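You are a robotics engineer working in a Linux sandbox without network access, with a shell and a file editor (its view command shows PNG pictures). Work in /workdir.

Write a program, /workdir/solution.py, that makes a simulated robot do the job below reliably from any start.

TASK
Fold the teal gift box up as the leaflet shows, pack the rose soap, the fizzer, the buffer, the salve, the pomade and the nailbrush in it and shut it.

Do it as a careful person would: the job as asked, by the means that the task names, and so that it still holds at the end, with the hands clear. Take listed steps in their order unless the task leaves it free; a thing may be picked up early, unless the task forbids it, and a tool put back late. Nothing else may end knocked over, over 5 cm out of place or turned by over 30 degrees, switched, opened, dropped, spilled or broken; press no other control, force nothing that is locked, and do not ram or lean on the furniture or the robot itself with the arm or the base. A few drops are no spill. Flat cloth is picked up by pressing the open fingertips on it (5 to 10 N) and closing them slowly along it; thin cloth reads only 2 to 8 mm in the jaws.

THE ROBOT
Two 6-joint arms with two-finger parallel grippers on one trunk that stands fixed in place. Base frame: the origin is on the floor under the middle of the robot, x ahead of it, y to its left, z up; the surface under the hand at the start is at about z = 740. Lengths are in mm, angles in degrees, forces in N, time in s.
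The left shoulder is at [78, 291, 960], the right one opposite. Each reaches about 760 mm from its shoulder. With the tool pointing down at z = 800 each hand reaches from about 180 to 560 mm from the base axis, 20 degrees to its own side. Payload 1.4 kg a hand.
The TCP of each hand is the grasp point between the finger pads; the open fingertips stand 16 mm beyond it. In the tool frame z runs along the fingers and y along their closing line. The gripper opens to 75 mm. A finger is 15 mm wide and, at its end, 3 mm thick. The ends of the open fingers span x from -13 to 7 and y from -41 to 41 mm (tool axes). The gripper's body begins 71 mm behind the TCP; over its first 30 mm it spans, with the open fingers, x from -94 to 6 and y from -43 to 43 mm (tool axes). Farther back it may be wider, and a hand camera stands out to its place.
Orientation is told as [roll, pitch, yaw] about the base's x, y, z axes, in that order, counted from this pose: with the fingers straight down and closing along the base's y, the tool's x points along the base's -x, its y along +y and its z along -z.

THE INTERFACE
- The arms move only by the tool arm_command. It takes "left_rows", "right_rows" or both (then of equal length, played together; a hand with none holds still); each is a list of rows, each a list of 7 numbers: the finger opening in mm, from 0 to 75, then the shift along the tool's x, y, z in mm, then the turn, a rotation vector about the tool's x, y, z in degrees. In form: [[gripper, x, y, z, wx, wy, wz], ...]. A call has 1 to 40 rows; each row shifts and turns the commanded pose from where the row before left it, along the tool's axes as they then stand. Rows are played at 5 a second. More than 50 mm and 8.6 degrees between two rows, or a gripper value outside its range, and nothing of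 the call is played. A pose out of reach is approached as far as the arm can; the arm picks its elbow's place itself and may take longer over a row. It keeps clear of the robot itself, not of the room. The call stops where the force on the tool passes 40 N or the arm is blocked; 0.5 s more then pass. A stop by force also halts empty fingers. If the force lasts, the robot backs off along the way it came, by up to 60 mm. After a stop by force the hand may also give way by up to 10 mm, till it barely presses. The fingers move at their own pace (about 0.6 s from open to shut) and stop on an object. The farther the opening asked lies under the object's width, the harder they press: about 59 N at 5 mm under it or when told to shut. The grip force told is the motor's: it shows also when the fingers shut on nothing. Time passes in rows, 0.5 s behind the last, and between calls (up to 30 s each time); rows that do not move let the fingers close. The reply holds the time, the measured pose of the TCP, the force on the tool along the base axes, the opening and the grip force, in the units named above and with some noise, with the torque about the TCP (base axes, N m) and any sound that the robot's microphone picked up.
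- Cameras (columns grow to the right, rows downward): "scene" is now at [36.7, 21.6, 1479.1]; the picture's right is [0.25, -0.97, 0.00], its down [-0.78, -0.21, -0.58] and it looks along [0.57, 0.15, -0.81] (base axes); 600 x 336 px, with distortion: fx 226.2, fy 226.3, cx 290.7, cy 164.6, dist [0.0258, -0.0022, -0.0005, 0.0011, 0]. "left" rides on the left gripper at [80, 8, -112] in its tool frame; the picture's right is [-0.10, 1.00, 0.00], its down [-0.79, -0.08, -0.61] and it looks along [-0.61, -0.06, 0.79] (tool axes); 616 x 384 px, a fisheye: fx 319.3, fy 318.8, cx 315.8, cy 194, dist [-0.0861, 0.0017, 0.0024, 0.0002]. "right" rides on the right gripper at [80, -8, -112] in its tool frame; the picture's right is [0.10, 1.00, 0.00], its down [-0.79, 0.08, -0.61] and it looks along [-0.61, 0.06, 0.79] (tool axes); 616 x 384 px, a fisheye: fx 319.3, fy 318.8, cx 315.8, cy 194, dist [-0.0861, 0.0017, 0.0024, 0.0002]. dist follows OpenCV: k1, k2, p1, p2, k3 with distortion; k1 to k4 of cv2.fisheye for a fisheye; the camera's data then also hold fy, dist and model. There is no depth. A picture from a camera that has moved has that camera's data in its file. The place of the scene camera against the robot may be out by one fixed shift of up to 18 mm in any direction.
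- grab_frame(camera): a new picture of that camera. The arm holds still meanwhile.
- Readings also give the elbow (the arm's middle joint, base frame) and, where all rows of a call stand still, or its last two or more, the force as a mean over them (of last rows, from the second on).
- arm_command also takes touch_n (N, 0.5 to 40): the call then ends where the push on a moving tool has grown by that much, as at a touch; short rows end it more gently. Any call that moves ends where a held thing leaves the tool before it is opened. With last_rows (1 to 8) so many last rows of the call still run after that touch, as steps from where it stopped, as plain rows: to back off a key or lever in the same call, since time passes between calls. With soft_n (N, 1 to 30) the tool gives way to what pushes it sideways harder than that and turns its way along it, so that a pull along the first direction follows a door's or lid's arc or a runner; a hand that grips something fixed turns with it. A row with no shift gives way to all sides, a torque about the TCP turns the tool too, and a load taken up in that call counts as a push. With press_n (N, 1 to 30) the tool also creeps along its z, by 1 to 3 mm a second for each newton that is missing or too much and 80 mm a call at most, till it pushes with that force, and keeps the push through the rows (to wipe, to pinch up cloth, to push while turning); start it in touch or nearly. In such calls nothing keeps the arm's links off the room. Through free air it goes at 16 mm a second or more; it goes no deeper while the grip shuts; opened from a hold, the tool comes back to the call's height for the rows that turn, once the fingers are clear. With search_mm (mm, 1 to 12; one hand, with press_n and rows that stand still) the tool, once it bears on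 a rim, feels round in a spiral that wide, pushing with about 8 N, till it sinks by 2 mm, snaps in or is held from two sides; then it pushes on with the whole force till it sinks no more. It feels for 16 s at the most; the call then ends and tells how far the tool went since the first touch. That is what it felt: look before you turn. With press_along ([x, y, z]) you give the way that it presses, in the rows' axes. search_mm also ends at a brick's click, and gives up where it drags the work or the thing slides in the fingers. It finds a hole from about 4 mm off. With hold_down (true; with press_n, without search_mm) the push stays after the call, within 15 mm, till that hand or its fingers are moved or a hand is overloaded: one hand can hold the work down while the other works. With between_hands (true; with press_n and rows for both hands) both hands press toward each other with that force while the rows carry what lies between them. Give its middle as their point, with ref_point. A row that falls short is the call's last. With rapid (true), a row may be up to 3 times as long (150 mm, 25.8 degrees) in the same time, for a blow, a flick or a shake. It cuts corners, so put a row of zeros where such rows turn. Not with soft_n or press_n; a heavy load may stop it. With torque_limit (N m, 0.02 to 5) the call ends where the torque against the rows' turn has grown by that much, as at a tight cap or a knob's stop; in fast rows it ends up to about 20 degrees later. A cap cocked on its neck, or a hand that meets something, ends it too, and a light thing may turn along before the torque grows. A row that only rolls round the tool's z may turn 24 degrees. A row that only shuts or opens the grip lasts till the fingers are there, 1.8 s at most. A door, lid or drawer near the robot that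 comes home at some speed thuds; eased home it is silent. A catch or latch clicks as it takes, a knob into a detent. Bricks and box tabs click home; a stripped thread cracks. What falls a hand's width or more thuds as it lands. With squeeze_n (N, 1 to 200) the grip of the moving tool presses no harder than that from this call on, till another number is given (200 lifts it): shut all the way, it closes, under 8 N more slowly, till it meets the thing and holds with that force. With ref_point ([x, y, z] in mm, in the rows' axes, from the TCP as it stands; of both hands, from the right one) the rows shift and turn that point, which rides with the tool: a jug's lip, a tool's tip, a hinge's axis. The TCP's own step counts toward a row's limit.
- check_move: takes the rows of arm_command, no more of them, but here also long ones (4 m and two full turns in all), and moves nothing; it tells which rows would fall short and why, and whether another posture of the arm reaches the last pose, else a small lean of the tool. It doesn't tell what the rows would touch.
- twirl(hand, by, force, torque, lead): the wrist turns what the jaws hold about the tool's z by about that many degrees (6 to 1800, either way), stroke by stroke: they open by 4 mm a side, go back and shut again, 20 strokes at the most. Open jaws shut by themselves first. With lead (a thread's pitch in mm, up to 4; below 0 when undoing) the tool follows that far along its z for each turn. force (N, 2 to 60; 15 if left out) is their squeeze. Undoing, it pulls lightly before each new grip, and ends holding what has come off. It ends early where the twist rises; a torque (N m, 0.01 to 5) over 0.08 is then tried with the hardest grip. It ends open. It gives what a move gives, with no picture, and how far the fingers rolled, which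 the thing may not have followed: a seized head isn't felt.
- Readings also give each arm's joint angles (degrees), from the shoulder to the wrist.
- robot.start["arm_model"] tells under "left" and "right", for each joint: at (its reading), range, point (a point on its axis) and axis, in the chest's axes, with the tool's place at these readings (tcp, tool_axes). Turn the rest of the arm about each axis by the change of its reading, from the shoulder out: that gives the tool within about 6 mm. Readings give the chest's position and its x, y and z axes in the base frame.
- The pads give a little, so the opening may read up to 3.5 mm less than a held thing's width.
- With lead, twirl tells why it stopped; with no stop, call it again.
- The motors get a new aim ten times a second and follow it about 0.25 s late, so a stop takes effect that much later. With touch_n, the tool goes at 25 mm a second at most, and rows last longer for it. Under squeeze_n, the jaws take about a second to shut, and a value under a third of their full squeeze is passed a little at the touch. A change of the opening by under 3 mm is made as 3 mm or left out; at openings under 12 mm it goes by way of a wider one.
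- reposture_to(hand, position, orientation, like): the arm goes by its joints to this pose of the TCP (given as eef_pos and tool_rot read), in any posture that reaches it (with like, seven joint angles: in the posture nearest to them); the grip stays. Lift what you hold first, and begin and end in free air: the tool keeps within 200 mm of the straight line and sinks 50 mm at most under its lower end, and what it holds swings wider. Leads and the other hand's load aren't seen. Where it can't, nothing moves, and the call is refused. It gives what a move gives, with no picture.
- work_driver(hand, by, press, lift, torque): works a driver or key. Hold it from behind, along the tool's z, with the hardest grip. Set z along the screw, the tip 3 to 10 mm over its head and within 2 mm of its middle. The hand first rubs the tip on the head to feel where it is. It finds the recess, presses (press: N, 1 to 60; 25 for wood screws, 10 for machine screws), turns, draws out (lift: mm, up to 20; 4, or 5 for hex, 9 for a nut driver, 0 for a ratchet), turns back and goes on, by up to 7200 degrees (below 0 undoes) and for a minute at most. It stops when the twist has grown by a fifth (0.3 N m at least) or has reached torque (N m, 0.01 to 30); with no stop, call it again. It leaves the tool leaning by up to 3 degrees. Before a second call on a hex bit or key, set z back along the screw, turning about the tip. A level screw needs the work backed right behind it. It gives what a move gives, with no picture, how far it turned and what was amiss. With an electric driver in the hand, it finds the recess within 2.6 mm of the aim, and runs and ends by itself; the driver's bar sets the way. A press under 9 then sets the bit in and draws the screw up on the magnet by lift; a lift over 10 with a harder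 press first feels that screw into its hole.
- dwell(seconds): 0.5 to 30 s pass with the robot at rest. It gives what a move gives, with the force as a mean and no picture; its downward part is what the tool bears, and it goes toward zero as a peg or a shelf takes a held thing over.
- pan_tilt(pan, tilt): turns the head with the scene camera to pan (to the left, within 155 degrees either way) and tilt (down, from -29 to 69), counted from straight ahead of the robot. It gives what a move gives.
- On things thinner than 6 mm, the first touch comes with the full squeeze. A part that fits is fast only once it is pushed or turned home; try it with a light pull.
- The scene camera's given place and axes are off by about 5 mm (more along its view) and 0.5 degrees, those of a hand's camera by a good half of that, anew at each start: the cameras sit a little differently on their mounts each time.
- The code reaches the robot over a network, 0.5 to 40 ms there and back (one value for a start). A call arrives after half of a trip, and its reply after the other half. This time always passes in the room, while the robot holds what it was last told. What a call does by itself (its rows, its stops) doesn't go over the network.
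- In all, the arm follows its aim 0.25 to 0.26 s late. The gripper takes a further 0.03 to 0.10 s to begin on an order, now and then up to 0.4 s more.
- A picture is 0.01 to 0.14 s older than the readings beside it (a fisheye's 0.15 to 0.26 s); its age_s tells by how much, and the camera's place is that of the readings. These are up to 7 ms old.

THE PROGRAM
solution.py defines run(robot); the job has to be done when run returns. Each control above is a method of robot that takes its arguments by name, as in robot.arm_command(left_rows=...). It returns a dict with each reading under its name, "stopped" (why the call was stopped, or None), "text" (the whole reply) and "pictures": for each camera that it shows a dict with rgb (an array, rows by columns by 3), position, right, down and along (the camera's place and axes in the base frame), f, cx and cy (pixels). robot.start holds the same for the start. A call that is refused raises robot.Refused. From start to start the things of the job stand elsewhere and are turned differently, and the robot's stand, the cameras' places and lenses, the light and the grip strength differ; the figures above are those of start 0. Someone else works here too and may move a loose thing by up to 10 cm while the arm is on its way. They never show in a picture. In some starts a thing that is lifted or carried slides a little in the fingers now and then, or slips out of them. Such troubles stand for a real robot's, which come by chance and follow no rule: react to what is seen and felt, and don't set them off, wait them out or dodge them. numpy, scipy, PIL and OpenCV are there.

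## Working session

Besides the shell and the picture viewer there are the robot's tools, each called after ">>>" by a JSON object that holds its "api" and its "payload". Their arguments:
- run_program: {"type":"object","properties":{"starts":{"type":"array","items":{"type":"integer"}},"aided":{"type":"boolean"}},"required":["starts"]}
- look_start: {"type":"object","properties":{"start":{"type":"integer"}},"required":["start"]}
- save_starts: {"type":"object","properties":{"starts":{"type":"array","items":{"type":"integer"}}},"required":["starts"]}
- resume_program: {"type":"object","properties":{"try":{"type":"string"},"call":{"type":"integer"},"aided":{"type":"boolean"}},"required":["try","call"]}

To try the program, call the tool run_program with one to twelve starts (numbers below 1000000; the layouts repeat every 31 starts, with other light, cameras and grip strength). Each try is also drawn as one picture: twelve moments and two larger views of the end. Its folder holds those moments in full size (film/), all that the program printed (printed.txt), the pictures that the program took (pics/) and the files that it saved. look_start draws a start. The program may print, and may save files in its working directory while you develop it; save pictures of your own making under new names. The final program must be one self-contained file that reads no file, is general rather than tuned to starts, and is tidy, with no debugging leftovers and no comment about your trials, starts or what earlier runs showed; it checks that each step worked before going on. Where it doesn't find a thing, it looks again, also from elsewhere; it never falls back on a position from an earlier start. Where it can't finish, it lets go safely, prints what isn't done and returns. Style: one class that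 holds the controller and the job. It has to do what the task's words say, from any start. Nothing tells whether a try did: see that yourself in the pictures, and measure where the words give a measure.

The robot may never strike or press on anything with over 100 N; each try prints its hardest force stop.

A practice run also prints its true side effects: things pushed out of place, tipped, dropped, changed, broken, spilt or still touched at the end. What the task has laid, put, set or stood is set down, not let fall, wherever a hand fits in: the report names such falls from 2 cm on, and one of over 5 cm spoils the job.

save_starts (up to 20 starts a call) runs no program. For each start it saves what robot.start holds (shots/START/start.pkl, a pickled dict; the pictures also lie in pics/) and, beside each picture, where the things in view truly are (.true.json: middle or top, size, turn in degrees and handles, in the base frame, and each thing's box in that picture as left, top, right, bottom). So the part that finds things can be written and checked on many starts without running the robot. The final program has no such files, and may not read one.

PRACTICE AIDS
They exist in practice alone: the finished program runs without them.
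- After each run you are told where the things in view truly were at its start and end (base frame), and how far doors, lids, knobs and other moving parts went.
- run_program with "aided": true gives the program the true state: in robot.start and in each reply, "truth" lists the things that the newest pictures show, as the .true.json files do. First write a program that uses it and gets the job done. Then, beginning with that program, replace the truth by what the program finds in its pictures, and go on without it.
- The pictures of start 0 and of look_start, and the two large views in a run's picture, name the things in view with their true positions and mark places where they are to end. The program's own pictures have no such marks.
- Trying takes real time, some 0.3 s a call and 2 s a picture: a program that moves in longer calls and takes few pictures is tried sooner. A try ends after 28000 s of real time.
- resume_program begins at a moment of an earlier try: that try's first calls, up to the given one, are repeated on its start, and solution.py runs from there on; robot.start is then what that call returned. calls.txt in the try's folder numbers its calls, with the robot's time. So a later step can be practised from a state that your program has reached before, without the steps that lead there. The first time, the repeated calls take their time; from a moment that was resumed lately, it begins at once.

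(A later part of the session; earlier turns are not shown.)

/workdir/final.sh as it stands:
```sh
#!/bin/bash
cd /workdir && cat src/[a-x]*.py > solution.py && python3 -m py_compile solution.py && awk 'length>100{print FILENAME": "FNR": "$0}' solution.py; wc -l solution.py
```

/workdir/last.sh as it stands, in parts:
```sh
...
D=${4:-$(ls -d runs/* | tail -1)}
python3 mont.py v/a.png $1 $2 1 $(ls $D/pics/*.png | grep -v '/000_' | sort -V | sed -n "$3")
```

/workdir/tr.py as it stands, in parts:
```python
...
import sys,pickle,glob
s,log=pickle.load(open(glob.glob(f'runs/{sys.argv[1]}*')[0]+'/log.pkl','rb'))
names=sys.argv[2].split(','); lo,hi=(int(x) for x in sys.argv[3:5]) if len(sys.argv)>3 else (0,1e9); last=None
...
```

>>> {"api": "run_program", "payload": {"starts": [1000,285,1016,251,227,253,295,1007,235,296,284,267], "aided": false}}

```text
start 1000: the program ran to its end; ended at 2408 s after 1295 calls; force stops 1, the hardest at 45 N; side effects: none; picture: runs/100_start1000/film.png
truly, at the start (base frame, mm): teal gift box middle [361.0, -159.0, 741.0], turned 12.0 degrees; rose soap middle [417.0, -534.0, 750.0], turned -49.0 degrees; teal gift box inside top [360.0, -157.0, 743.0], turned 12.0 degrees; fizzer middle [476.0, -420.0, 750.0], turned 103.0 degrees; buffer middle [576.0, 133.0, 750.0], turned 14.0 degrees; salve middle [292.0, -421.0, 749.0], turned -53.0 degrees; pomade middle [491.0, 120.0, 749.0], turned 1.0 degrees; nailbrush middle [370.0, 280.0, 750.0], turned -53.0 degrees; teal gift box lid flap middle [300.0, 139.0, 741.0], turned to 0.0 degrees (shut 90.0, open 0.0); teal gift box left front ear middle [264.0, -288.0, 741.0], turned to -0.0 degrees (shut 90.0, open 0.0); teal gift box inner wall middle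 [393.0, -317.0, 741.0], turned to -0.0 degrees (shut 90.0, open 0.0); teal gift box wall top middle [388.0, -290.0, 741.0], turned to -0.0 degrees (shut 90.0, open 0.0); teal gift box right lid wing middle [427.0, 70.0, 741.0], turned to 0.0 degrees (shut 90.0, open 0.0); teal gift box front wall middle [382.0, -263.0, 741.0], turned to -0.0 degrees (shut 90.0, open 0.0); teal gift box lid middle [319.0, 44.0, 741.0], turned to -0.0 degrees (shut 90.0, open 0.0); teal gift box left side middle [242.0, -183.0, 741.0], turned to 0.0 degrees (shut 90.0, open 0.0)
truly, at the end (base frame, mm): teal gift box middle [391.0, -98.0, 741.0], turned 0.0 degrees; teal gift box inside top [391.0, -96.0, 743.0], turned 0.0 degrees; buffer middle [446.0, -75.0, 753.0], turned -91.0 degrees; pomade middle [388.0, -67.0, 752.0], turned -61.0 degrees; nailbrush middle [332.0, -72.0, 753.0], turned -91.0 degrees; teal gift box left front ear middle [323.0, -176.0, 766.0], turned to 89.6 degrees (shut 90.0, open 0.0); teal gift box wall top middle [391.0, -177.0, 791.0], turned to 87.6 degrees (shut 90.0, open 0.0); teal gift box front wall middle [391.0, -180.0, 766.0], turned to 89.4 degrees (shut 90.0, open 0.0); teal gift box inner wall middle [391.0, -173.0, 767.0], turned to 91.6 degrees (shut 90.0, open 0.0); teal gift box lid flap middle [391.0, -168.0, 768.0], turned to 86.3 degrees (shut 90.0, open 0.0)
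truly, parts that move: teal gift box lid flap turns from 90 (shut) to 0 (open) degrees: 0 at the start, 0 to 102.4 on the way, 86.3 at the end; teal gift box left front ear turns from 90 (shut) to 0 (open) degrees: -0 at the start, -2.1 to 145.8 on the way, 89.6 at the end; teal gift box inner wall turns from 90 (shut) to 0 (open) degrees: -0 at the start, -0 to 124.3 on the way, 91.6 at the end; teal gift box wall top turns from 90 (shut) to 0 (open) degrees: -0 at the start, -0.6 to 89.5 on the way, 87.6 at the end; teal gift box right lid wing turns from 90 (shut) to 0 (open) degrees: 0 at the start, 0 to 164.4 on the way, 92.6 at the end; teal gift box front wall turns from 90 (shut) to 0 (open) degrees: -0 at the start, -0.3 to 92.7 on the way, 89.4 at the end; teal gift box lid turns from 90 (shut) to 0 (open) degrees: -0 at the start, -0.5 to 93.4 on the way, 93.4 at the end; teal gift box left side turns from 90 (shut) to 0 (open) degrees: 0 at the start, 0 to 136.1 on the way, 89.2 at the end
DONE 699 heed: force at 45 N (the readi; 1211 tuck_flap: the flap does not go in

start 285: the program ran to its end; ended at 2390 s after 1258 calls; force stops 0; side effects: none; picture: runs/100_start285/film.png
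truly, at the start (base frame, mm): teal gift box middle [511.0, -13.0, 741.0], turned 39.0 degrees; rose soap middle [574.0, -257.0, 750.0], turned -83.0 degrees; teal gift box inside top [510.0, -11.0, 743.0], turned 39.0 degrees; fizzer middle [617.0, -390.0, 750.0], turned 33.0 degrees; buffer middle [708.0, 405.0, 750.0], turned -138.0 degrees; salve middle [491.0, -360.0, 749.0], turned 77.0 degrees; pomade middle [430.0, 360.0, 749.0], turned -123.0 degrees; nailbrush middle [607.0, 370.0, 750.0], turned -174.0 degrees; teal gift box lid middle [382.0, 149.0, 741.0], turned to -0.0 degrees (shut 90.0, open 0.0); teal gift box lid flap middle [322.0, 225.0, 741.0], turned to 0.0 degrees (shut 90.0, open 0.0); teal gift box left side middle [417.0, -88.0, 741.0], turned to 0.0 degrees (shut 90.0, open 0.0); teal gift box left lid wing middle [293.0, 83.0, 741.0], turned to 0.0 degrees (shut 90.0, open 0.0); teal gift box right lid wing middle [466.0, 221.0, 741.0], turned to 0.0 degrees (shut 90.0, open 0.0); teal gift box left front ear middle [484.0, -172.0, 741.0], turned to -0.0 degrees (shut 90.0, open 0.0); teal gift box back wall middle [445.0, 70.0, 741.0], turned to -0.0 degrees (shut 90.0, open 0.0); teal gift box left back ear middle [351.0, -5.0, 741.0], turned to 0.0 degrees (shut 90.0, open 0.0)
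truly, at the end (base frame, mm): teal gift box middle [441.0, -79.0, 741.0], turned 0.0 degrees; teal gift box inside top [441.0, -77.0, 743.0], turned 0.0 degrees; fizzer middle [496.0, -112.0, 753.0], turned 90.0 degrees; buffer middle [493.0, -57.0, 753.0], turned 90.0 degrees; pomade middle [440.0, -48.0, 752.0], turned 148.0 degrees; nailbrush middle [382.0, -54.0, 753.0], turned 90.0 degrees; teal gift box left front ear middle [373.0, -157.0, 766.0], turned to 89.6 degrees (shut 90.0, open 0.0); teal gift box wall top middle [440.0, -158.0, 791.0], turned to 88.4 degrees (shut 90.0, open 0.0)
truly, parts that move: teal gift box lid turns from 90 (shut) to 0 (open) degrees: -0 at the start, -0.6 to 94.6 on the way, 94.6 at the end; teal gift box lid flap turns from 90 (shut) to 0 (open) degrees: 0 at the start, 0 to 103.1 on the way, 85.1 at the end; teal gift box left side turns from 90 (shut) to 0 (open) degrees: 0 at the start, 0 to 137.2 on the way, 89.3 at the end; teal gift box left lid wing turns from 90 (shut) to 0 (open) degrees: 0 at the start, 0 to 167.1 on the way, 95.5 at the end; teal gift box right lid wing turns from 90 (shut) to 0 (open) degrees: 0 at the start, 0 to 167.7 on the way, 90.4 at the end; teal gift box left front ear turns from 90 (shut) to 0 (open) degrees: -0 at the start, -5.4 to 147.6 on the way, 89.6 at the end; teal gift box back wall turns from 90 (shut) to 0 (open) degrees: -0 at the start, -7 to 90.6 on the way, 87.6 at the end; teal gift box left back ear turns from 90 (shut) to 0 (open) degrees: 0 at the start, -5.4 to 172 on the way, 89.6 at the end
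DONE 136 check_hold: the nailbrush is not hel

start 1016: the program ran to its end; ended at 2025 s after 1073 calls; force stops 0; side effects: none; picture: runs/100_start1016/film.png
truly, at the start (base frame, mm): teal gift box middle [404.0, 72.0, 741.0], turned -5.0 degrees; rose soap middle [390.0, -272.0, 750.0], turned -134.0 degrees; teal gift box inside top [404.0, 73.0, 743.0], turned -5.0 degrees; fizzer middle [567.0, -234.0, 750.0], turned -69.0 degrees; buffer middle [424.0, 445.0, 750.0], turned -84.0 degrees; salve middle [597.0, -309.0, 749.0], turned 41.0 degrees; pomade middle [527.0, 454.0, 749.0], turned -145.0 degrees; nailbrush middle [358.0, 488.0, 750.0], turned 63.0 degrees; teal gift box inner wall middle [389.0, -89.0, 741.0], turned to -0.0 degrees (shut 90.0, open 0.0); teal gift box wall top middle [392.0, -62.0, 741.0], turned to -0.0 degrees (shut 90.0, open 0.0); teal gift box left front ear middle [274.0, -25.0, 741.0], turned to -0.0 degrees (shut 90.0, open 0.0); teal gift box front wall middle [394.0, -34.0, 741.0], turned to -0.0 degrees (shut 90.0, open 0.0); teal gift box left side middle [283.0, 82.0, 741.0], turned to 0.0 degrees (shut 90.0, open 0.0); teal gift box left back ear middle [293.0, 188.0, 741.0], turned to 0.0 degrees (shut 90.0, open 0.0); teal gift box right front ear middle [515.0, -46.0, 741.0], turned to -0.0 degrees (shut 90.0, open 0.0); teal gift box back wall middle [413.0, 177.0, 741.0], turned to -0.0 degrees (shut 90.0, open 0.0)
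truly, at the end (base frame, mm): teal gift box middle [390.0, -70.0, 741.0], turned 0.0 degrees; rose soap middle [389.0, -98.0, 753.0], turned -89.0 degrees; teal gift box inside top [390.0, -69.0, 743.0], turned 0.0 degrees; buffer middle [443.0, -43.0, 753.0], turned 90.0 degrees; pomade middle [389.0, -36.0, 752.0], turned 36.0 degrees; nailbrush middle [335.0, -43.0, 753.0], turned -90.0 degrees; teal gift box left front ear middle [323.0, -149.0, 766.0], turned to 89.6 degrees (shut 90.0, open 0.0); teal gift box wall top middle [390.0, -149.0, 791.0], turned to 88.8 degrees (shut 90.0, open 0.0); teal gift box front wall middle [390.0, -152.0, 766.0], turned to 89.4 degrees (shut 90.0, open 0.0); teal gift box inner wall middle [390.0, -145.0, 767.0], turned to 90.4 degrees (shut 90.0, open 0.0)
truly, parts that move: teal gift box inner wall turns from 90 (shut) to 0 (open) degrees: -0 at the start, -0 to 126.7 on the way, 90.4 at the end; teal gift box wall top turns from 90 (shut) to 0 (open) degrees: -0 at the start, -0.8 to 90.3 on the way, 88.8 at the end; teal gift box left front ear turns from 90 (shut) to 0 (open) degrees: -0 at the start, -0.2 to 145.1 on the way, 89.6 at the end; teal gift box front wall turns from 90 (shut) to 0 (open) degrees: -0 at the start, -1 to 91.5 on the way, 89.4 at the end; teal gift box left side turns from 90 (shut) to 0 (open) degrees: 0 at the start, 0 to 134.4 on the way, 89.3 at the end; teal gift box left back ear turns from 90 (shut) to 0 (open) degrees: 0 at the start, -0.2 to 172 on the way, 89.5 at the end; teal gift box right front ear turns from 90 (shut) to 0 (open) degrees: -0 at the start, -26.2 to 146.4 on the way, 89.6 at the end; teal gift box back wall turns from 90 (shut) to 0 (open) degrees: -0 at the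 start, -0.4 to 90.6 on the way, 87.6 at the end
DONE

start 251: the program ran to its end; ended at 2147 s after 1131 calls; force stops 1, the hardest at 40 N; side effects: none; picture: runs/100_start251/film.png
truly, at the start (base frame, mm): teal gift box middle [457.0, -39.0, 741.0], turned 1.0 degrees; rose soap middle [442.0, -327.0, 750.0], turned -135.0 degrees; teal gift box inside top [457.0, -37.0, 743.0], turned 1.0 degrees; fizzer middle [333.0, -246.0, 750.0], turned -84.0 degrees; buffer middle [387.0, 479.0, 750.0], turned 117.0 degrees; salve middle [661.0, 78.0, 749.0], turned -34.0 degrees; pomade middle [304.0, 354.0, 749.0], turned 120.0 degrees; nailbrush middle [409.0, 345.0, 750.0], turned -128.0 degrees; teal gift box left side middle [336.0, -42.0, 741.0], turned to 0.0 degrees (shut 90.0, open 0.0); teal gift box left lid wing middle [341.0, 169.0, 741.0], turned to 0.0 degrees (shut 90.0, open 0.0); teal gift box left front ear middle [339.0, -149.0, 741.0], turned to -0.0 degrees (shut 90.0, open 0.0); teal gift box lid flap middle [449.0, 265.0, 741.0], turned to 0.0 degrees (shut 90.0, open 0.0); teal gift box lid middle [451.0, 168.0, 741.0], turned to 0.0 degrees (shut 90.0, open 0.0); teal gift box front wall middle [460.0, -145.0, 741.0], turned to -0.0 degrees (shut 90.0, open 0.0); teal gift box left back ear middle [333.0, 64.0, 741.0], turned to 0.0 degrees (shut 90.0, open 0.0); teal gift box wall top middle [460.0, -173.0, 741.0], turned to -0.0 degrees (shut 90.0, open 0.0)
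truly, at the end (base frame, mm): teal gift box middle [390.0, -71.0, 741.0], turned 0.0 degrees; teal gift box inside top [390.0, -69.0, 743.0], turned 0.0 degrees; buffer middle [443.0, -45.0, 753.0], turned -91.0 degrees; salve middle [333.0, -107.0, 752.0], turned -124.0 degrees; pomade middle [387.0, -40.0, 752.0], turned 120.0 degrees; nailbrush middle [333.0, -47.0, 753.0], turned 90.0 degrees; teal gift box left front ear middle [322.0, -149.0, 766.0], turned to 89.6 degrees (shut 90.0, open 0.0); teal gift box wall top middle [389.0, -149.0, 791.0], turned to 88.0 degrees (shut 90.0, open 0.0); teal gift box front wall middle [389.0, -153.0, 766.0], turned to 89.4 degrees (shut 90.0, open 0.0); teal gift box inner wall middle [389.0, -146.0, 767.0], turned to 91.2 degrees (shut 90.0, open 0.0)
truly, parts that move: teal gift box left side turns from 90 (shut) to 0 (open) degrees: 0 at the start, 0 to 133.5 on the way, 89.2 at the end; teal gift box left lid wing turns from 90 (shut) to 0 (open) degrees: 0 at the start, 0 to 159.7 on the way, 91 at the end; teal gift box left front ear turns from 90 (shut) to 0 (open) degrees: -0 at the start, -0.3 to 147.1 on the way, 89.6 at the end; teal gift box lid flap turns from 90 (shut) to 0 (open) degrees: 0 at the start, 0 to 114.1 on the way, 86 at the end; teal gift box lid turns from 90 (shut) to 0 (open) degrees: 0 at the start, -0.5 to 93.8 on the way, 93.8 at the end; teal gift box front wall turns from 90 (shut) to 0 (open) degrees: -0 at the start, -0.1 to 93.7 on the way, 89.4 at the end; teal gift box left back ear turns from 90 (shut) to 0 (open) degrees: 0 at the start, -0.3 to 172 on the way, 91.4 at the end; teal gift box wall top turns from 90 (shut) to 0 (open) degrees: -0 at the start, -0.4 to 89.5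 on the way, 88 at the end
DONE 155 check_hold: the nailbrush is not hel; 376 heed: stopped (right hand): th

start 227: the program ran to its end; ended at 2142 s after 1147 calls; force stops 0; side effects: none; picture: runs/100_start227/film.png
truly, at the start (base frame, mm): teal gift box middle [471.0, -52.0, 741.0], turned -9.0 degrees; rose soap middle [390.0, -304.0, 750.0], turned -53.0 degrees; teal gift box inside top [472.0, -50.0, 743.0], turned -9.0 degrees; fizzer middle [511.0, -359.0, 750.0], turned -167.0 degrees; buffer middle [384.0, 385.0, 750.0], turned 15.0 degrees; salve middle [306.0, -256.0, 749.0], turned 145.0 degrees; pomade middle [472.0, 298.0, 749.0], turned 13.0 degrees; nailbrush middle [600.0, 347.0, 750.0], turned -52.0 degrees; teal gift box left back ear middle [368.0, 71.0, 741.0], turned to 0.0 degrees (shut 90.0, open 0.0); teal gift box left lid wing middle [394.0, 173.0, 741.0], turned to 0.0 degrees (shut 90.0, open 0.0); teal gift box left front ear middle [336.0, -139.0, 741.0], turned to -0.0 degrees (shut 90.0, open 0.0); teal gift box left side middle [352.0, -33.0, 741.0], turned to 0.0 degrees (shut 90.0, open 0.0); teal gift box front wall middle [455.0, -157.0, 741.0], turned to -0.0 degrees (shut 90.0, open 0.0); teal gift box wall top middle [451.0, -184.0, 741.0], turned to -0.0 degrees (shut 90.0, open 0.0); teal gift box lid middle [503.0, 153.0, 741.0], turned to 0.0 degrees (shut 90.0, open 0.0); teal gift box back wall middle [487.0, 54.0, 741.0], turned to -0.0 degrees (shut 90.0, open 0.0)
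truly, at the end (base frame, mm): teal gift box middle [394.0, -74.0, 741.0], turned 0.0 degrees; teal gift box inside top [394.0, -72.0, 743.0], turned 0.0 degrees; buffer middle [447.0, -43.0, 753.0], turned -90.0 degrees; pomade middle [390.0, -41.0, 752.0], turned 12.0 degrees; nailbrush middle [339.0, -43.0, 753.0], turned -89.0 degrees; teal gift box left front ear middle [327.0, -152.0, 766.0], turned to 89.6 degrees (shut 90.0, open 0.0); teal gift box wall top middle [394.0, -152.0, 791.0], turned to 88.4 degrees (shut 90.0, open 0.0); teal gift box front wall middle [395.0, -156.0, 766.0], turned to 89.4 degrees (shut 90.0, open 0.0); teal gift box inner wall middle [394.0, -148.0, 767.0], turned to 90.8 degrees (shut 90.0, open 0.0)
truly, parts that move: teal gift box left back ear turns from 90 (shut) to 0 (open) degrees: 0 at the start, -9.9 to 172 on the way, 89.5 at the end; teal gift box left lid wing turns from 90 (shut) to 0 (open) degrees: 0 at the start, 0 to 163.9 on the way, 89.2 at the end; teal gift box left front ear turns from 90 (shut) to 0 (open) degrees: -0 at the start, -9.9 to 144.5 on the way, 89.6 at the end; teal gift box left side turns from 90 (shut) to 0 (open) degrees: 0 at the start, 0 to 139.3 on the way, 89.3 at the end; teal gift box front wall turns from 90 (shut) to 0 (open) degrees: -0 at the start, -1.3 to 93.2 on the way, 89.4 at the end; teal gift box wall top turns from 90 (shut) to 0 (open) degrees: -0 at the start, -0.3 to 90 on the way, 88.4 at the end; teal gift box lid turns from 90 (shut) to 0 (open) degrees: 0 at the start, -0.4 to 94.6 on the way, 94.6 at the end; teal gift box back wall turns from 90 (shut) to 0 (open) degrees: -0 at the start, -0.5 to 90.6 on the way, 87.6 at the end
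DONE

start 253: the program ran to its end; ended at 2196 s after 1170 calls; force stops 0; side effects: none; picture: runs/100_start253/film.png
truly, at the start (base frame, mm): teal gift box middle [433.0, -56.0, 741.0], turned -179.0 degrees; rose soap middle [587.0, -453.0, 750.0], turned -76.0 degrees; teal gift box inside top [433.0, -57.0, 743.0], turned -179.0 degrees; fizzer middle [392.0, -531.0, 750.0], turned 71.0 degrees; buffer middle [429.0, 189.0, 750.0], turned -11.0 degrees; salve middle [323.0, -353.0, 749.0], turned -65.0 degrees; pomade middle [256.0, 18.0, 749.0], turned 12.0 degrees; nailbrush middle [502.0, 289.0, 750.0], turned -123.0 degrees; teal gift box right lid wing middle [327.0, -268.0, 741.0], turned to 0.0 degrees (shut 90.0, open 0.0); teal gift box lid middle [437.0, -263.0, 741.0], turned to 0.0 degrees (shut 90.0, open 0.0); teal gift box lid flap middle [439.0, -359.0, 741.0], turned to 0.0 degrees (shut 90.0, open 0.0); teal gift box right back ear middle [315.0, -164.0, 741.0], turned to 0.0 degrees (shut 90.0, open 0.0); teal gift box back wall middle [436.0, -162.0, 741.0], turned to -0.0 degrees (shut 90.0, open 0.0); teal gift box left lid wing middle [548.0, -264.0, 741.0], turned to 0.0 degrees (shut 90.0, open 0.0); teal gift box right side middle [312.0, -58.0, 741.0], turned to 0.0 degrees (shut 90.0, open 0.0); teal gift box left back ear middle [556.0, -159.0, 741.0], turned to 0.0 degrees (shut 90.0, open 0.0)
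truly, at the end (base frame, mm): teal gift box middle [385.0, 70.0, 741.0], turned 179.0 degrees; teal gift box inside top [385.0, 68.0, 743.0], turned 179.0 degrees; teal gift box wall top middle [386.0, 149.0, 791.0], turned to 89.1 degrees (shut 90.0, open 0.0); teal gift box front wall middle [386.0, 152.0, 766.0], turned to 89.4 degrees (shut 90.0, open 0.0); teal gift box inner wall middle [386.0, 145.0, 767.0], turned to 90.1 degrees (shut 90.0, open 0.0)
truly, parts that move: teal gift box right lid wing turns from 90 (shut) to 0 (open) degrees: 0 at the start, 0 to 166.8 on the way, 90.9 at the end; teal gift box lid turns from 90 (shut) to 0 (open) degrees: 0 at the start, -0.7 to 94.2 on the way, 94.2 at the end; teal gift box lid flap turns from 90 (shut) to 0 (open) degrees: 0 at the start, 0 to 101 on the way, 85.5 at the end; teal gift box right back ear turns from 90 (shut) to 0 (open) degrees: 0 at the start, -7.7 to 172 on the way, 89.5 at the end; teal gift box back wall turns from 90 (shut) to 0 (open) degrees: -0 at the start, -0.7 to 90.6 on the way, 87.5 at the end; teal gift box left lid wing turns from 90 (shut) to 0 (open) degrees: 0 at the start, 0 to 165.9 on the way, 89.6 at the end; teal gift box right side turns from 90 (shut) to 0 (open) degrees: 0 at the start, 0 to 138 on the way, 89.3 at the end; teal gift box left back ear turns from 90 (shut) to 0 (open) degrees: 0 at the start, -13.3 to 172 on the way, 89.5 at the end
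DONE 926 check_hold: the buffer is not held

start 295: the program ran to its end; ended at 2098 s after 1105 calls; force stops 0; side effects: none; picture: runs/100_start295/film.png
truly, at the start (base frame, mm): teal gift box middle [439.0, 64.0, 741.0], turned -13.0 degrees; rose soap middle [341.0, -411.0, 750.0], turned 64.0 degrees; teal gift box inside top [439.0, 66.0, 743.0], turned -13.0 degrees; fizzer middle [467.0, -256.0, 750.0], turned 71.0 degrees; buffer middle [665.0, 282.0, 750.0], turned 68.0 degrees; salve middle [639.0, -287.0, 749.0], turned 39.0 degrees; pomade middle [704.0, 389.0, 749.0], turned -174.0 degrees; nailbrush middle [371.0, 442.0, 750.0], turned 57.0 degrees; teal gift box left lid wing middle [378.0, 294.0, 741.0], turned to 0.0 degrees (shut 90.0, open 0.0); teal gift box lid flap middle [507.0, 360.0, 741.0], turned to 0.0 degrees (shut 90.0, open 0.0); teal gift box left back ear middle [345.0, 195.0, 741.0], turned to 0.0 degrees (shut 90.0, open 0.0); teal gift box lid middle [486.0, 266.0, 741.0], turned to 0.0 degrees (shut 90.0, open 0.0)
truly, at the end (base frame, mm): teal gift box middle [389.0, -77.0, 741.0], turned 0.0 degrees; teal gift box inside top [389.0, -75.0, 743.0], turned 0.0 degrees; buffer middle [441.0, -50.0, 753.0], turned 90.0 degrees; pomade middle [385.0, -45.0, 752.0], turned 98.0 degrees; nailbrush middle [329.0, -51.0, 753.0], turned -90.0 degrees; teal gift box left front ear middle [322.0, -155.0, 766.0], turned to 89.6 degrees (shut 90.0, open 0.0); teal gift box wall top middle [389.0, -155.0, 791.0], turned to 88.1 degrees (shut 90.0, open 0.0); teal gift box front wall middle [389.0, -159.0, 766.0], turned to 89.4 degrees (shut 90.0, open 0.0); teal gift box inner wall middle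 [389.0, -151.0, 767.0], turned to 91.1 degrees (shut 90.0, open 0.0); teal gift box lid flap middle [389.0, -147.0, 769.0], turned to 86.6 degrees (shut 90.0, open 0.0)
truly, parts that move: teal gift box left lid wing turns from 90 (shut) to 0 (open) degrees: 0 at the start, 0 to 162.3 on the way, 92 at the end; teal gift box lid flap turns from 90 (shut) to 0 (open) degrees: 0 at the start, 0 to 101.4 on the way, 86.6 at the end; teal gift box left back ear turns from 90 (shut) to 0 (open) degrees: 0 at the start, -4.8 to 172 on the way, 89.4 at the end; teal gift box lid turns from 90 (shut) to 0 (open) degrees: 0 at the start, -0.5 to 93 on the way, 93 at the end; teal gift box back wall turns from 90 (shut) to 0 (open) degrees: -0 at the start, -0.3 to 90.6 on the way, 87.5 at the end; teal gift box left side turns from 90 (shut) to 0 (open) degrees: 0 at the start, 0 to 137 on the way, 89.2 at the end; teal gift box right back ear turns from 90 (shut) to 0 (open) degrees: 0 at the start, -13.1 to 172 on the way, 89.5 at the end; teal gift box right side turns from 90 (shut) to 0 (open) degrees: 0 at the start, 0 to 141.1 on the way, 89.2 at the end
DONE

start 1007: the program ran to its end; ended at 2211 s after 1159 calls; force stops 0; side effects: none; picture: runs/100_start1007/film.png
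truly, at the start (base frame, mm): teal gift box middle [507.0, -108.0, 741.0], turned 21.0 degrees; rose soap middle [477.0, -370.0, 750.0], turned 162.0 degrees; teal gift box inside top [506.0, -107.0, 743.0], turned 21.0 degrees; fizzer middle [460.0, -513.0, 750.0], turned -59.0 degrees; buffer middle [668.0, 202.0, 750.0], turned -6.0 degrees; salve middle [373.0, -285.0, 749.0], turned 79.0 degrees; pomade middle [461.0, 280.0, 749.0], turned -40.0 degrees; nailbrush middle [603.0, 295.0, 750.0], turned -92.0 degrees; teal gift box left front ear middle [432.0, -252.0, 741.0], turned to -0.0 degrees (shut 90.0, open 0.0); teal gift box left side middle [394.0, -151.0, 741.0], turned to 0.0 degrees (shut 90.0, open 0.0); teal gift box front wall middle [544.0, -208.0, 741.0], turned to -0.0 degrees (shut 90.0, open 0.0); teal gift box wall top middle [554.0, -234.0, 741.0], turned to -0.0 degrees (shut 90.0, open 0.0); teal gift box inner wall middle [564.0, -260.0, 741.0], turned to -0.0 degrees (shut 90.0, open 0.0); teal gift box left back ear middle [357.0, -52.0, 741.0], turned to 0.0 degrees (shut 90.0, open 0.0); teal gift box back wall middle [470.0, -9.0, 741.0], turned to -0.0 degrees (shut 90.0, open 0.0); teal gift box right front ear middle [658.0, -166.0, 741.0], turned to -0.0 degrees (shut 90.0, open 0.0)
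truly, at the end (base frame, mm): teal gift box middle [436.0, -78.0, 741.0], turned 0.0 degrees; teal gift box inside top [436.0, -76.0, 743.0], turned 0.0 degrees; buffer middle [490.0, -53.0, 753.0], turned -91.0 degrees; salve middle [378.0, -113.0, 752.0], turned 168.0 degrees; pomade middle [434.0, -47.0, 752.0], turned -71.0 degrees; nailbrush middle [379.0, -55.0, 753.0], turned -91.0 degrees; teal gift box left front ear middle [368.0, -156.0, 766.0], turned to 89.6 degrees (shut 90.0, open 0.0); teal gift box wall top middle [436.0, -156.0, 791.0], turned to 87.8 degrees (shut 90.0, open 0.0)
truly, parts that move: teal gift box left front ear turns from 90 (shut) to 0 (open) degrees: -0 at the start, -8.7 to 146.1 on the way, 89.6 at the end; teal gift box left side turns from 90 (shut) to 0 (open) degrees: 0 at the start, 0 to 138.8 on the way, 89.2 at the end; teal gift box front wall turns from 90 (shut) to 0 (open) degrees: -0 at the start, -1.6 to 91.7 on the way, 89.4 at the end; teal gift box wall top turns from 90 (shut) to 0 (open) degrees: -0 at the start, -0.5 to 89.3 on the way, 87.8 at the end; teal gift box inner wall turns from 90 (shut) to 0 (open) degrees: -0 at the start, -0 to 127 on the way, 91.4 at the end; teal gift box left back ear turns from 90 (shut) to 0 (open) degrees: 0 at the start, -8.7 to 172 on the way, 89.5 at the end; teal gift box back wall turns from 90 (shut) to 0 (open) degrees: -0 at the start, -0.5 to 90.6 on the way, 87.5 at the end; teal gift box right front ear turns from 90 (shut) to 0 (open) degrees: -0 at the start, -11.8 to 147.5 on the way, 89.6 at the end
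DONE

start 235: the program ran to its end; ended at 2431 s after 1284 calls; force stops 0; side effects: none; picture: runs/100_start235/film.png
truly, at the start (base frame, mm): teal gift box middle [476.0, -173.0, 741.0], turned 17.0 degrees; rose soap middle [574.0, -479.0, 750.0], turned -62.0 degrees; teal gift box inside top [475.0, -171.0, 743.0], turned 17.0 degrees; fizzer middle [415.0, -474.0, 750.0], turned -132.0 degrees; buffer middle [448.0, 196.0, 750.0], turned -174.0 degrees; salve middle [621.0, -406.0, 749.0], turned 91.0 degrees; pomade middle [629.0, 244.0, 749.0], turned -170.0 degrees; nailbrush middle [646.0, 65.0, 750.0], turned 131.0 degrees; teal gift box left front ear middle [390.0, -310.0, 741.0], turned to -0.0 degrees (shut 90.0, open 0.0); teal gift box lid flap middle [389.0, 118.0, 741.0], turned to 0.0 degrees (shut 90.0, open 0.0); teal gift box inner wall middle [522.0, -328.0, 741.0], turned to -0.0 degrees (shut 90.0, open 0.0); teal gift box wall top middle [514.0, -302.0, 741.0], turned to -0.0 degrees (shut 90.0, open 0.0)
truly, at the end (base frame, mm): teal gift box middle [435.0, -82.0, 741.0], turned 0.0 degrees; teal gift box inside top [435.0, -80.0, 743.0], turned 0.0 degrees; buffer middle [493.0, -60.0, 753.0], turned 91.0 degrees; salve middle [383.0, -116.0, 752.0], turned 119.0 degrees; pomade middle [437.0, -57.0, 752.0], turned 69.0 degrees; nailbrush middle [379.0, -56.0, 753.0], turned 91.0 degrees; teal gift box left front ear middle [369.0, -161.0, 766.0], turned to 89.6 degrees (shut 90.0, open 0.0); teal gift box wall top middle [436.0, -160.0, 791.0], turned to 87.7 degrees (shut 90.0, open 0.0)
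truly, parts that move: teal gift box left front ear turns from 90 (shut) to 0 (open) degrees: -0 at the start, -6.4 to 143.7 on the way, 89.6 at the end; teal gift box lid flap turns from 90 (shut) to 0 (open) degrees: 0 at the start, 0 to 103.9 on the way, 85.2 at the end; teal gift box inner wall turns from 90 (shut) to 0 (open) degrees: -0 at the start, -0 to 126.6 on the way, 91.4 at the end; teal gift box wall top turns from 90 (shut) to 0 (open) degrees: -0 at the start, -0.3 to 89.2 on the way, 87.7 at the end; teal gift box left side turns from 90 (shut) to 0 (open) degrees: 0 at the start, 0 to 137.6 on the way, 89.2 at the end; teal gift box front wall turns from 90 (shut) to 0 (open) degrees: -0 at the start, -1.2 to 92 on the way, 89.4 at the end; teal gift box lid turns from 90 (shut) to 0 (open) degrees: -0 at the start, -0.6 to 94.5 on the way, 94.5 at the end; teal gift box right lid wing turns from 90 (shut) to 0 (open) degrees: 0 at the start, 0 to 163.2 on the way, 91.8 at the end
DONE

start 296: the program ran to its end; ended at 2288 s after 1176 calls; force stops 0; side effects: none; picture: runs/100_start296/film.png
truly, at the start (base frame, mm): teal gift box middle [460.0, -58.0, 741.0], turned -9.0 degrees; rose soap middle [344.0, -332.0, 750.0], turned 90.0 degrees; teal gift box inside top [460.0, -56.0, 743.0], turned -9.0 degrees; fizzer middle [609.0, -259.0, 750.0], turned 14.0 degrees; buffer middle [435.0, 316.0, 750.0], turned -31.0 degrees; salve middle [548.0, -398.0, 749.0], turned -157.0 degrees; pomade middle [750.0, 245.0, 749.0], turned -99.0 degrees; nailbrush middle [309.0, 229.0, 750.0], turned 114.0 degrees; teal gift box left lid wing middle [383.0, 167.0, 741.0], turned to 0.0 degrees (shut 90.0, open 0.0);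 teal gift box left back ear middle [357.0, 65.0, 741.0], turned to 0.0 degrees (shut 90.0, open 0.0); teal gift box left side middle [340.0, -39.0, 741.0], turned to 0.0 degrees (shut 90.0, open 0.0); teal gift box lid middle [492.0, 147.0, 741.0], turned to 0.0 degrees (shut 90.0, open 0.0); teal gift box back wall middle [477.0, 47.0, 741.0], turned to -0.0 degrees (shut 90.0, open 0.0); teal gift box lid flap middle [507.0, 242.0, 741.0], turned to 0.0 degrees (shut 90.0, open 0.0); teal gift box left front ear middle [324.0, -145.0, 741.0], turned to -0.0 degrees (shut 90.0, open 0.0); teal gift box right lid wing middle [602.0, 133.0, 741.0], turned to 0.0 degrees (shut 90.0, open 0.0)
truly, at the end (base frame, mm): teal gift box middle [396.0, -82.0, 741.0], turned 0.0 degrees; teal gift box inside top [396.0, -80.0, 743.0], turned 0.0 degrees; buffer middle [447.0, -58.0, 753.0], turned -90.0 degrees; pomade middle [393.0, -53.0, 752.0], turned -98.0 degrees; nailbrush middle [335.0, -55.0, 753.0], turned 90.0 degrees; teal gift box left front ear middle [329.0, -161.0, 766.0], turned to 89.6 degrees (shut 90.0, open 0.0); teal gift box wall top middle [396.0, -161.0, 791.0], turned to 88.6 degrees (shut 90.0, open 0.0); teal gift box front wall middle [396.0, -164.0, 766.0], turned to 89.4 degrees (shut 90.0, open 0.0); teal gift box inner wall middle [396.0, -157.0, 767.0], turned to 90.6 degrees (shut 90.0, open 0.0); teal gift box lid flap middle [396.0, -152.0, 765.0], turned to 85.4 degrees (shut 90.0, open 0.0)
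truly, parts that move: teal gift box left lid wing turns from 90 (shut) to 0 (open) degrees: 0 at the start, 0 to 163.2 on the way, 89.7 at the end; teal gift box left back ear turns from 90 (shut) to 0 (open) degrees: 0 at the start, -12.6 to 172 on the way, 89.5 at the end; teal gift box left side turns from 90 (shut) to 0 (open) degrees: 0 at the start, 0 to 140.6 on the way, 89.3 at the end; teal gift box lid turns from 90 (shut) to 0 (open) degrees: 0 at the start, -0.7 to 94.3 on the way, 94.3 at the end; teal gift box back wall turns from 90 (shut) to 0 (open) degrees: -0 at the start, -1 to 90.6 on the way, 87.5 at the end; teal gift box lid flap turns from 90 (shut) to 0 (open) degrees: 0 at the start, 0 to 100.7 on the way, 85.4 at the end; teal gift box left front ear turns from 90 (shut) to 0 (open) degrees: -0 at the start, -12.6 to 145.3 on the way, 89.6 at the end; teal gift box right lid wing turns from 90 (shut) to 0 (open) degrees: 0 at the start, 0 to 166.5 on the way, 89.5 at the end
DONE

start 284: the program ran to its end; ended at 2169 s after 1146 calls; force stops 0; side effects: none; picture: runs/100_start284/film.png
truly, at the start (base frame, mm): teal gift box middle [433.0, -56.0, 741.0], turned -179.0 degrees; rose soap middle [587.0, -453.0, 750.0], turned -76.0 degrees; teal gift box inside top [433.0, -57.0, 743.0], turned -179.0 degrees; fizzer middle [392.0, -531.0, 750.0], turned 71.0 degrees; buffer middle [429.0, 189.0, 750.0], turned -11.0 degrees; salve middle [323.0, -353.0, 749.0], turned -65.0 degrees; pomade middle [256.0, 18.0, 749.0], turned 12.0 degrees; nailbrush middle [502.0, 289.0, 750.0], turned -123.0 degrees; teal gift box right front ear middle [310.0, 49.0, 741.0], turned to -0.0 degrees (shut 90.0, open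 0.0); teal gift box right side middle [312.0, -58.0, 741.0], turned to 0.0 degrees (shut 90.0, open 0.0); teal gift box right lid wing middle [327.0, -268.0, 741.0], turned to 0.0 degrees (shut 90.0, open 0.0); teal gift box right back ear middle [315.0, -164.0, 741.0], turned to 0.0 degrees (shut 90.0, open 0.0); teal gift box front wall middle [431.0, 51.0, 741.0], turned to -0.0 degrees (shut 90.0, open 0.0); teal gift box wall top middle [431.0, 78.0, 741.0], turned to -0.0 degrees (shut 90.0, open 0.0); teal gift box lid middle [437.0, -263.0, 741.0], turned to 0.0 degrees (shut 90.0, open 0.0); teal gift box back wall middle [436.0, -162.0, 741.0], turned to -0.0 degrees (shut 90.0, open 0.0)
truly, at the end (base frame, mm): teal gift box middle [389.0, 82.0, 741.0], turned 179.0 degrees; teal gift box inside top [389.0, 80.0, 743.0], turned 179.0 degrees; teal gift box right front ear middle [323.0, 161.0, 766.0], turned to 89.6 degrees (shut 90.0, open 0.0); teal gift box wall top middle [391.0, 161.0, 791.0], turned to 88.0 degrees (shut 90.0, open 0.0); teal gift box front wall middle [391.0, 164.0, 766.0], turned to 89.4 degrees (shut 90.0, open 0.0); teal gift box inner wall middle [391.0, 157.0, 767.0], turned to 91.2 degrees (shut 90.0, open 0.0); teal gift box lid flap middle [391.0, 152.0, 764.0], turned to 85.1 degrees (shut 90.0, open 0.0)
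truly, parts that move: teal gift box right front ear turns from 90 (shut) to 0 (open) degrees: -0 at the start, -10.8 to 147.4 on the way, 89.6 at the end; teal gift box right side turns from 90 (shut) to 0 (open) degrees: 0 at the start, 0 to 140.6 on the way, 89.2 at the end; teal gift box right lid wing turns from 90 (shut) to 0 (open) degrees: 0 at the start, 0 to 162.3 on the way, 88.9 at the end; teal gift box right back ear turns from 90 (shut) to 0 (open) degrees: 0 at the start, -10.8 to 172 on the way, 89.6 at the end; teal gift box front wall turns from 90 (shut) to 0 (open) degrees: -0 at the start, -0.1 to 92.3 on the way, 89.4 at the end; teal gift box wall top turns from 90 (shut) to 0 (open) degrees: -0 at the start, -0.7 to 89.5 on the way, 88 at the end; teal gift box lid turns from 90 (shut) to 0 (open) degrees: 0 at the start, -0.5 to 94.6 on the way, 94.6 at the end; teal gift box back wall turns from 90 (shut) to 0 (open) degrees: -0 at the start, -0.7 to 90.6 on the way, 87.6 at the end
DONE

start 267: the program ran to its end; ended at 2228 s after 1193 calls; force stops 1, the hardest at 40 N; side effects: none; picture: runs/100_start267/film.png
truly, at the start (base frame, mm): teal gift box middle [457.0, 46.0, 741.0], turned -23.0 degrees; rose soap middle [461.0, -223.0, 750.0], turned -71.0 degrees; teal gift box inside top [458.0, 48.0, 743.0], turned -23.0 degrees; fizzer middle [375.0, -377.0, 750.0], turned -44.0 degrees; buffer middle [455.0, 397.0, 750.0], turned 101.0 degrees; salve middle [564.0, -352.0, 749.0], turned -27.0 degrees; pomade middle [366.0, 260.0, 749.0], turned -80.0 degrees; nailbrush middle [332.0, 400.0, 750.0], turned 63.0 degrees; teal gift box left side middle [345.0, 94.0, 741.0], turned to 0.0 degrees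 (shut 90.0, open 0.0); teal gift box left back ear middle [387.0, 191.0, 741.0], turned to 0.0 degrees (shut 90.0, open 0.0); teal gift box left front ear middle [304.0, -6.0, 741.0], turned to -0.0 degrees (shut 90.0, open 0.0); teal gift box back wall middle [498.0, 144.0, 741.0], turned to -0.0 degrees (shut 90.0, open 0.0); teal gift box left lid wing middle [437.0, 283.0, 741.0], turned to 0.0 degrees (shut 90.0, open 0.0); teal gift box front wall middle [416.0, -52.0, 741.0], turned to -0.0 degrees (shut 90.0, open 0.0); teal gift box wall top middle [405.0, -77.0, 741.0], turned to -0.0 degrees (shut 90.0, open 0.0); teal gift box inner wall middle [394.0, -102.0, 741.0], turned to -0.0 degrees (shut 90.0, open 0.0)
truly, at the end (base frame, mm): teal gift box middle [393.0, -76.0, 741.0], turned -1.0 degrees; buffer middle [446.0, -53.0, 753.0], turned -91.0 degrees; pomade middle [394.0, -49.0, 752.0], turned -141.0 degrees; nailbrush middle [335.0, -48.0, 753.0], turned -91.0 degrees; teal gift box left front ear middle [325.0, -153.0, 766.0], turned to 89.6 degrees (shut 90.0, open 0.0); teal gift box wall top middle [392.0, -154.0, 791.0], turned to 88.8 degrees (shut 90.0, open 0.0); teal gift box front wall middle [392.0, -158.0, 766.0], turned to 89.4 degrees (shut 90.0, open 0.0)
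truly, parts that move: teal gift box left side turns from 90 (shut) to 0 (open) degrees: 0 at the start, 0 to 140.6 on the way, 89.3 at the end; teal gift box left back ear turns from 90 (shut) to 0 (open) degrees: 0 at the start, -12.6 to 172 on the way, 89.5 at the end; teal gift box left front ear turns from 90 (shut) to 0 (open) degrees: -0 at the start, -12.7 to 143.2 on the way, 89.6 at the end; teal gift box back wall turns from 90 (shut) to 0 (open) degrees: -0 at the start, -0.8 to 90.6 on the way, 87.6 at the end; teal gift box left lid wing turns from 90 (shut) to 0 (open) degrees: 0 at the start, 0 to 163.2 on the way, 92.4 at the end; teal gift box front wall turns from 90 (shut) to 0 (open) degrees: -0 at the start, -1.1 to 92 on the way, 89.4 at the end; teal gift box wall top turns from 90 (shut) to 0 (open) degrees: -0 at the start, -0.4 to 90.5 on the way, 88.8 at the end; teal gift box inner wall turns from 90 (shut) to 0 (open) degrees: -0 at the start, -0 to 126.4 on the way, 90.4 at the end
DONE 281 heed: force at 40 N (the readi; 968 inspect: the pomade is not where
```

```bash
cd /workdir; cp -r src bak_100; ./final.sh; ls runs/100_start267/film; python3 - <<'EOF'
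import cv2
print(cv2.imread('/workdir/runs/100_start267/film.png').shape)
EOF
```

```text
2088 solution.py
00_0s.png
01_73s.png
02_194s.png
03_337s.png
04_552s.png
05_717s.png
06_966s.png
07_1211s.png
08_1500s.png
09_1757s.png
10_1962s.png
11_2228s.png
(1000, 1280, 3)
```

View /workdir/runs/100_start267/film.png

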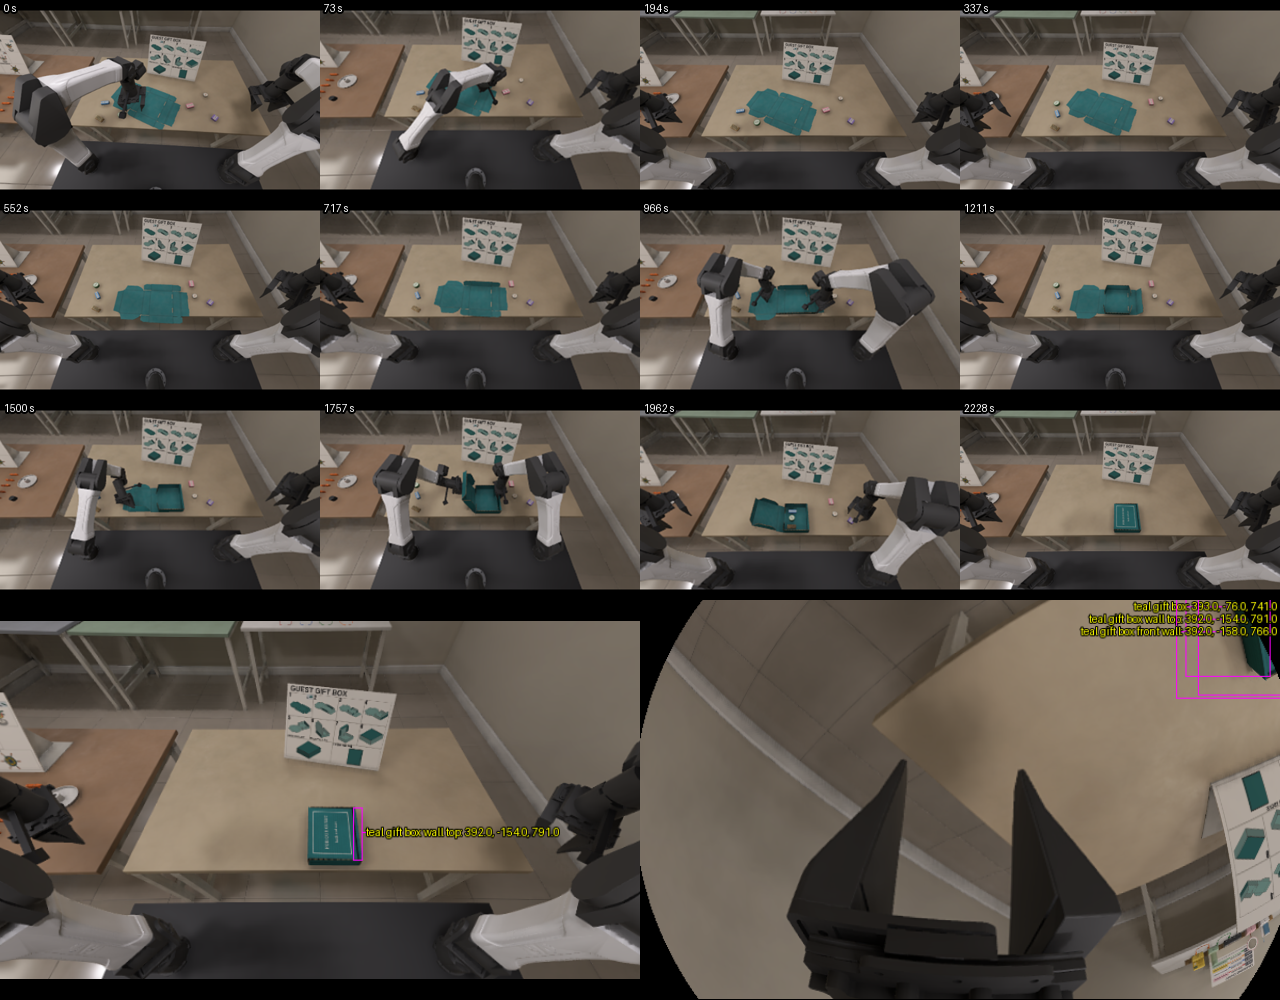

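```bash
cd /workdir && cat > ends.py <<'EOF'
"""ends.py prefix: last scene view and last close-up of each try"""
import sys,glob,cv2,numpy as np,re
T=[]
for d in sorted(glob.glob(f'runs/{sys.argv[1]}*')):
    s=cv2.imread(sorted(glob.glob(d+'/film/*.png'))[-1]); H,W=s.shape[:2]
    P=sorted([p for p in glob.glob(d+'/pics/*.png') if 'scene' not in p],key=lambda p:int(re.search(r'/(\d+)_[a-z]+\.png',p)[1]))
    a=cv2.resize(s[int(.17*H):int(.75*H),int(.1*W):int(.9*W)],(400,160),interpolation=cv2.INTER_AREA)
    b=cv2.resize(cv2.imread(P[-1])[::-1,::-1][60:,0:616],(400,210),interpolation=cv2.INTER_AREA)
    im=np.vstack([a,b]); cv2.putText(im,d.split('start')[1],(4,18),0,.6,(0,255,255),2); T.append(im)
while len(T)%4: T.append(0*T[0])
cv2.imwrite('v/a.png',np.vstack([np.hstack(T[i:i+4]) for i in range(0,len(T),4)]))
EOF
python3 ends.py 100; ls runs/100_start267/pics | tail -5
```

```text
987_right.png
992_right.json
992_right.png
999_scene.json
999_scene.png
```

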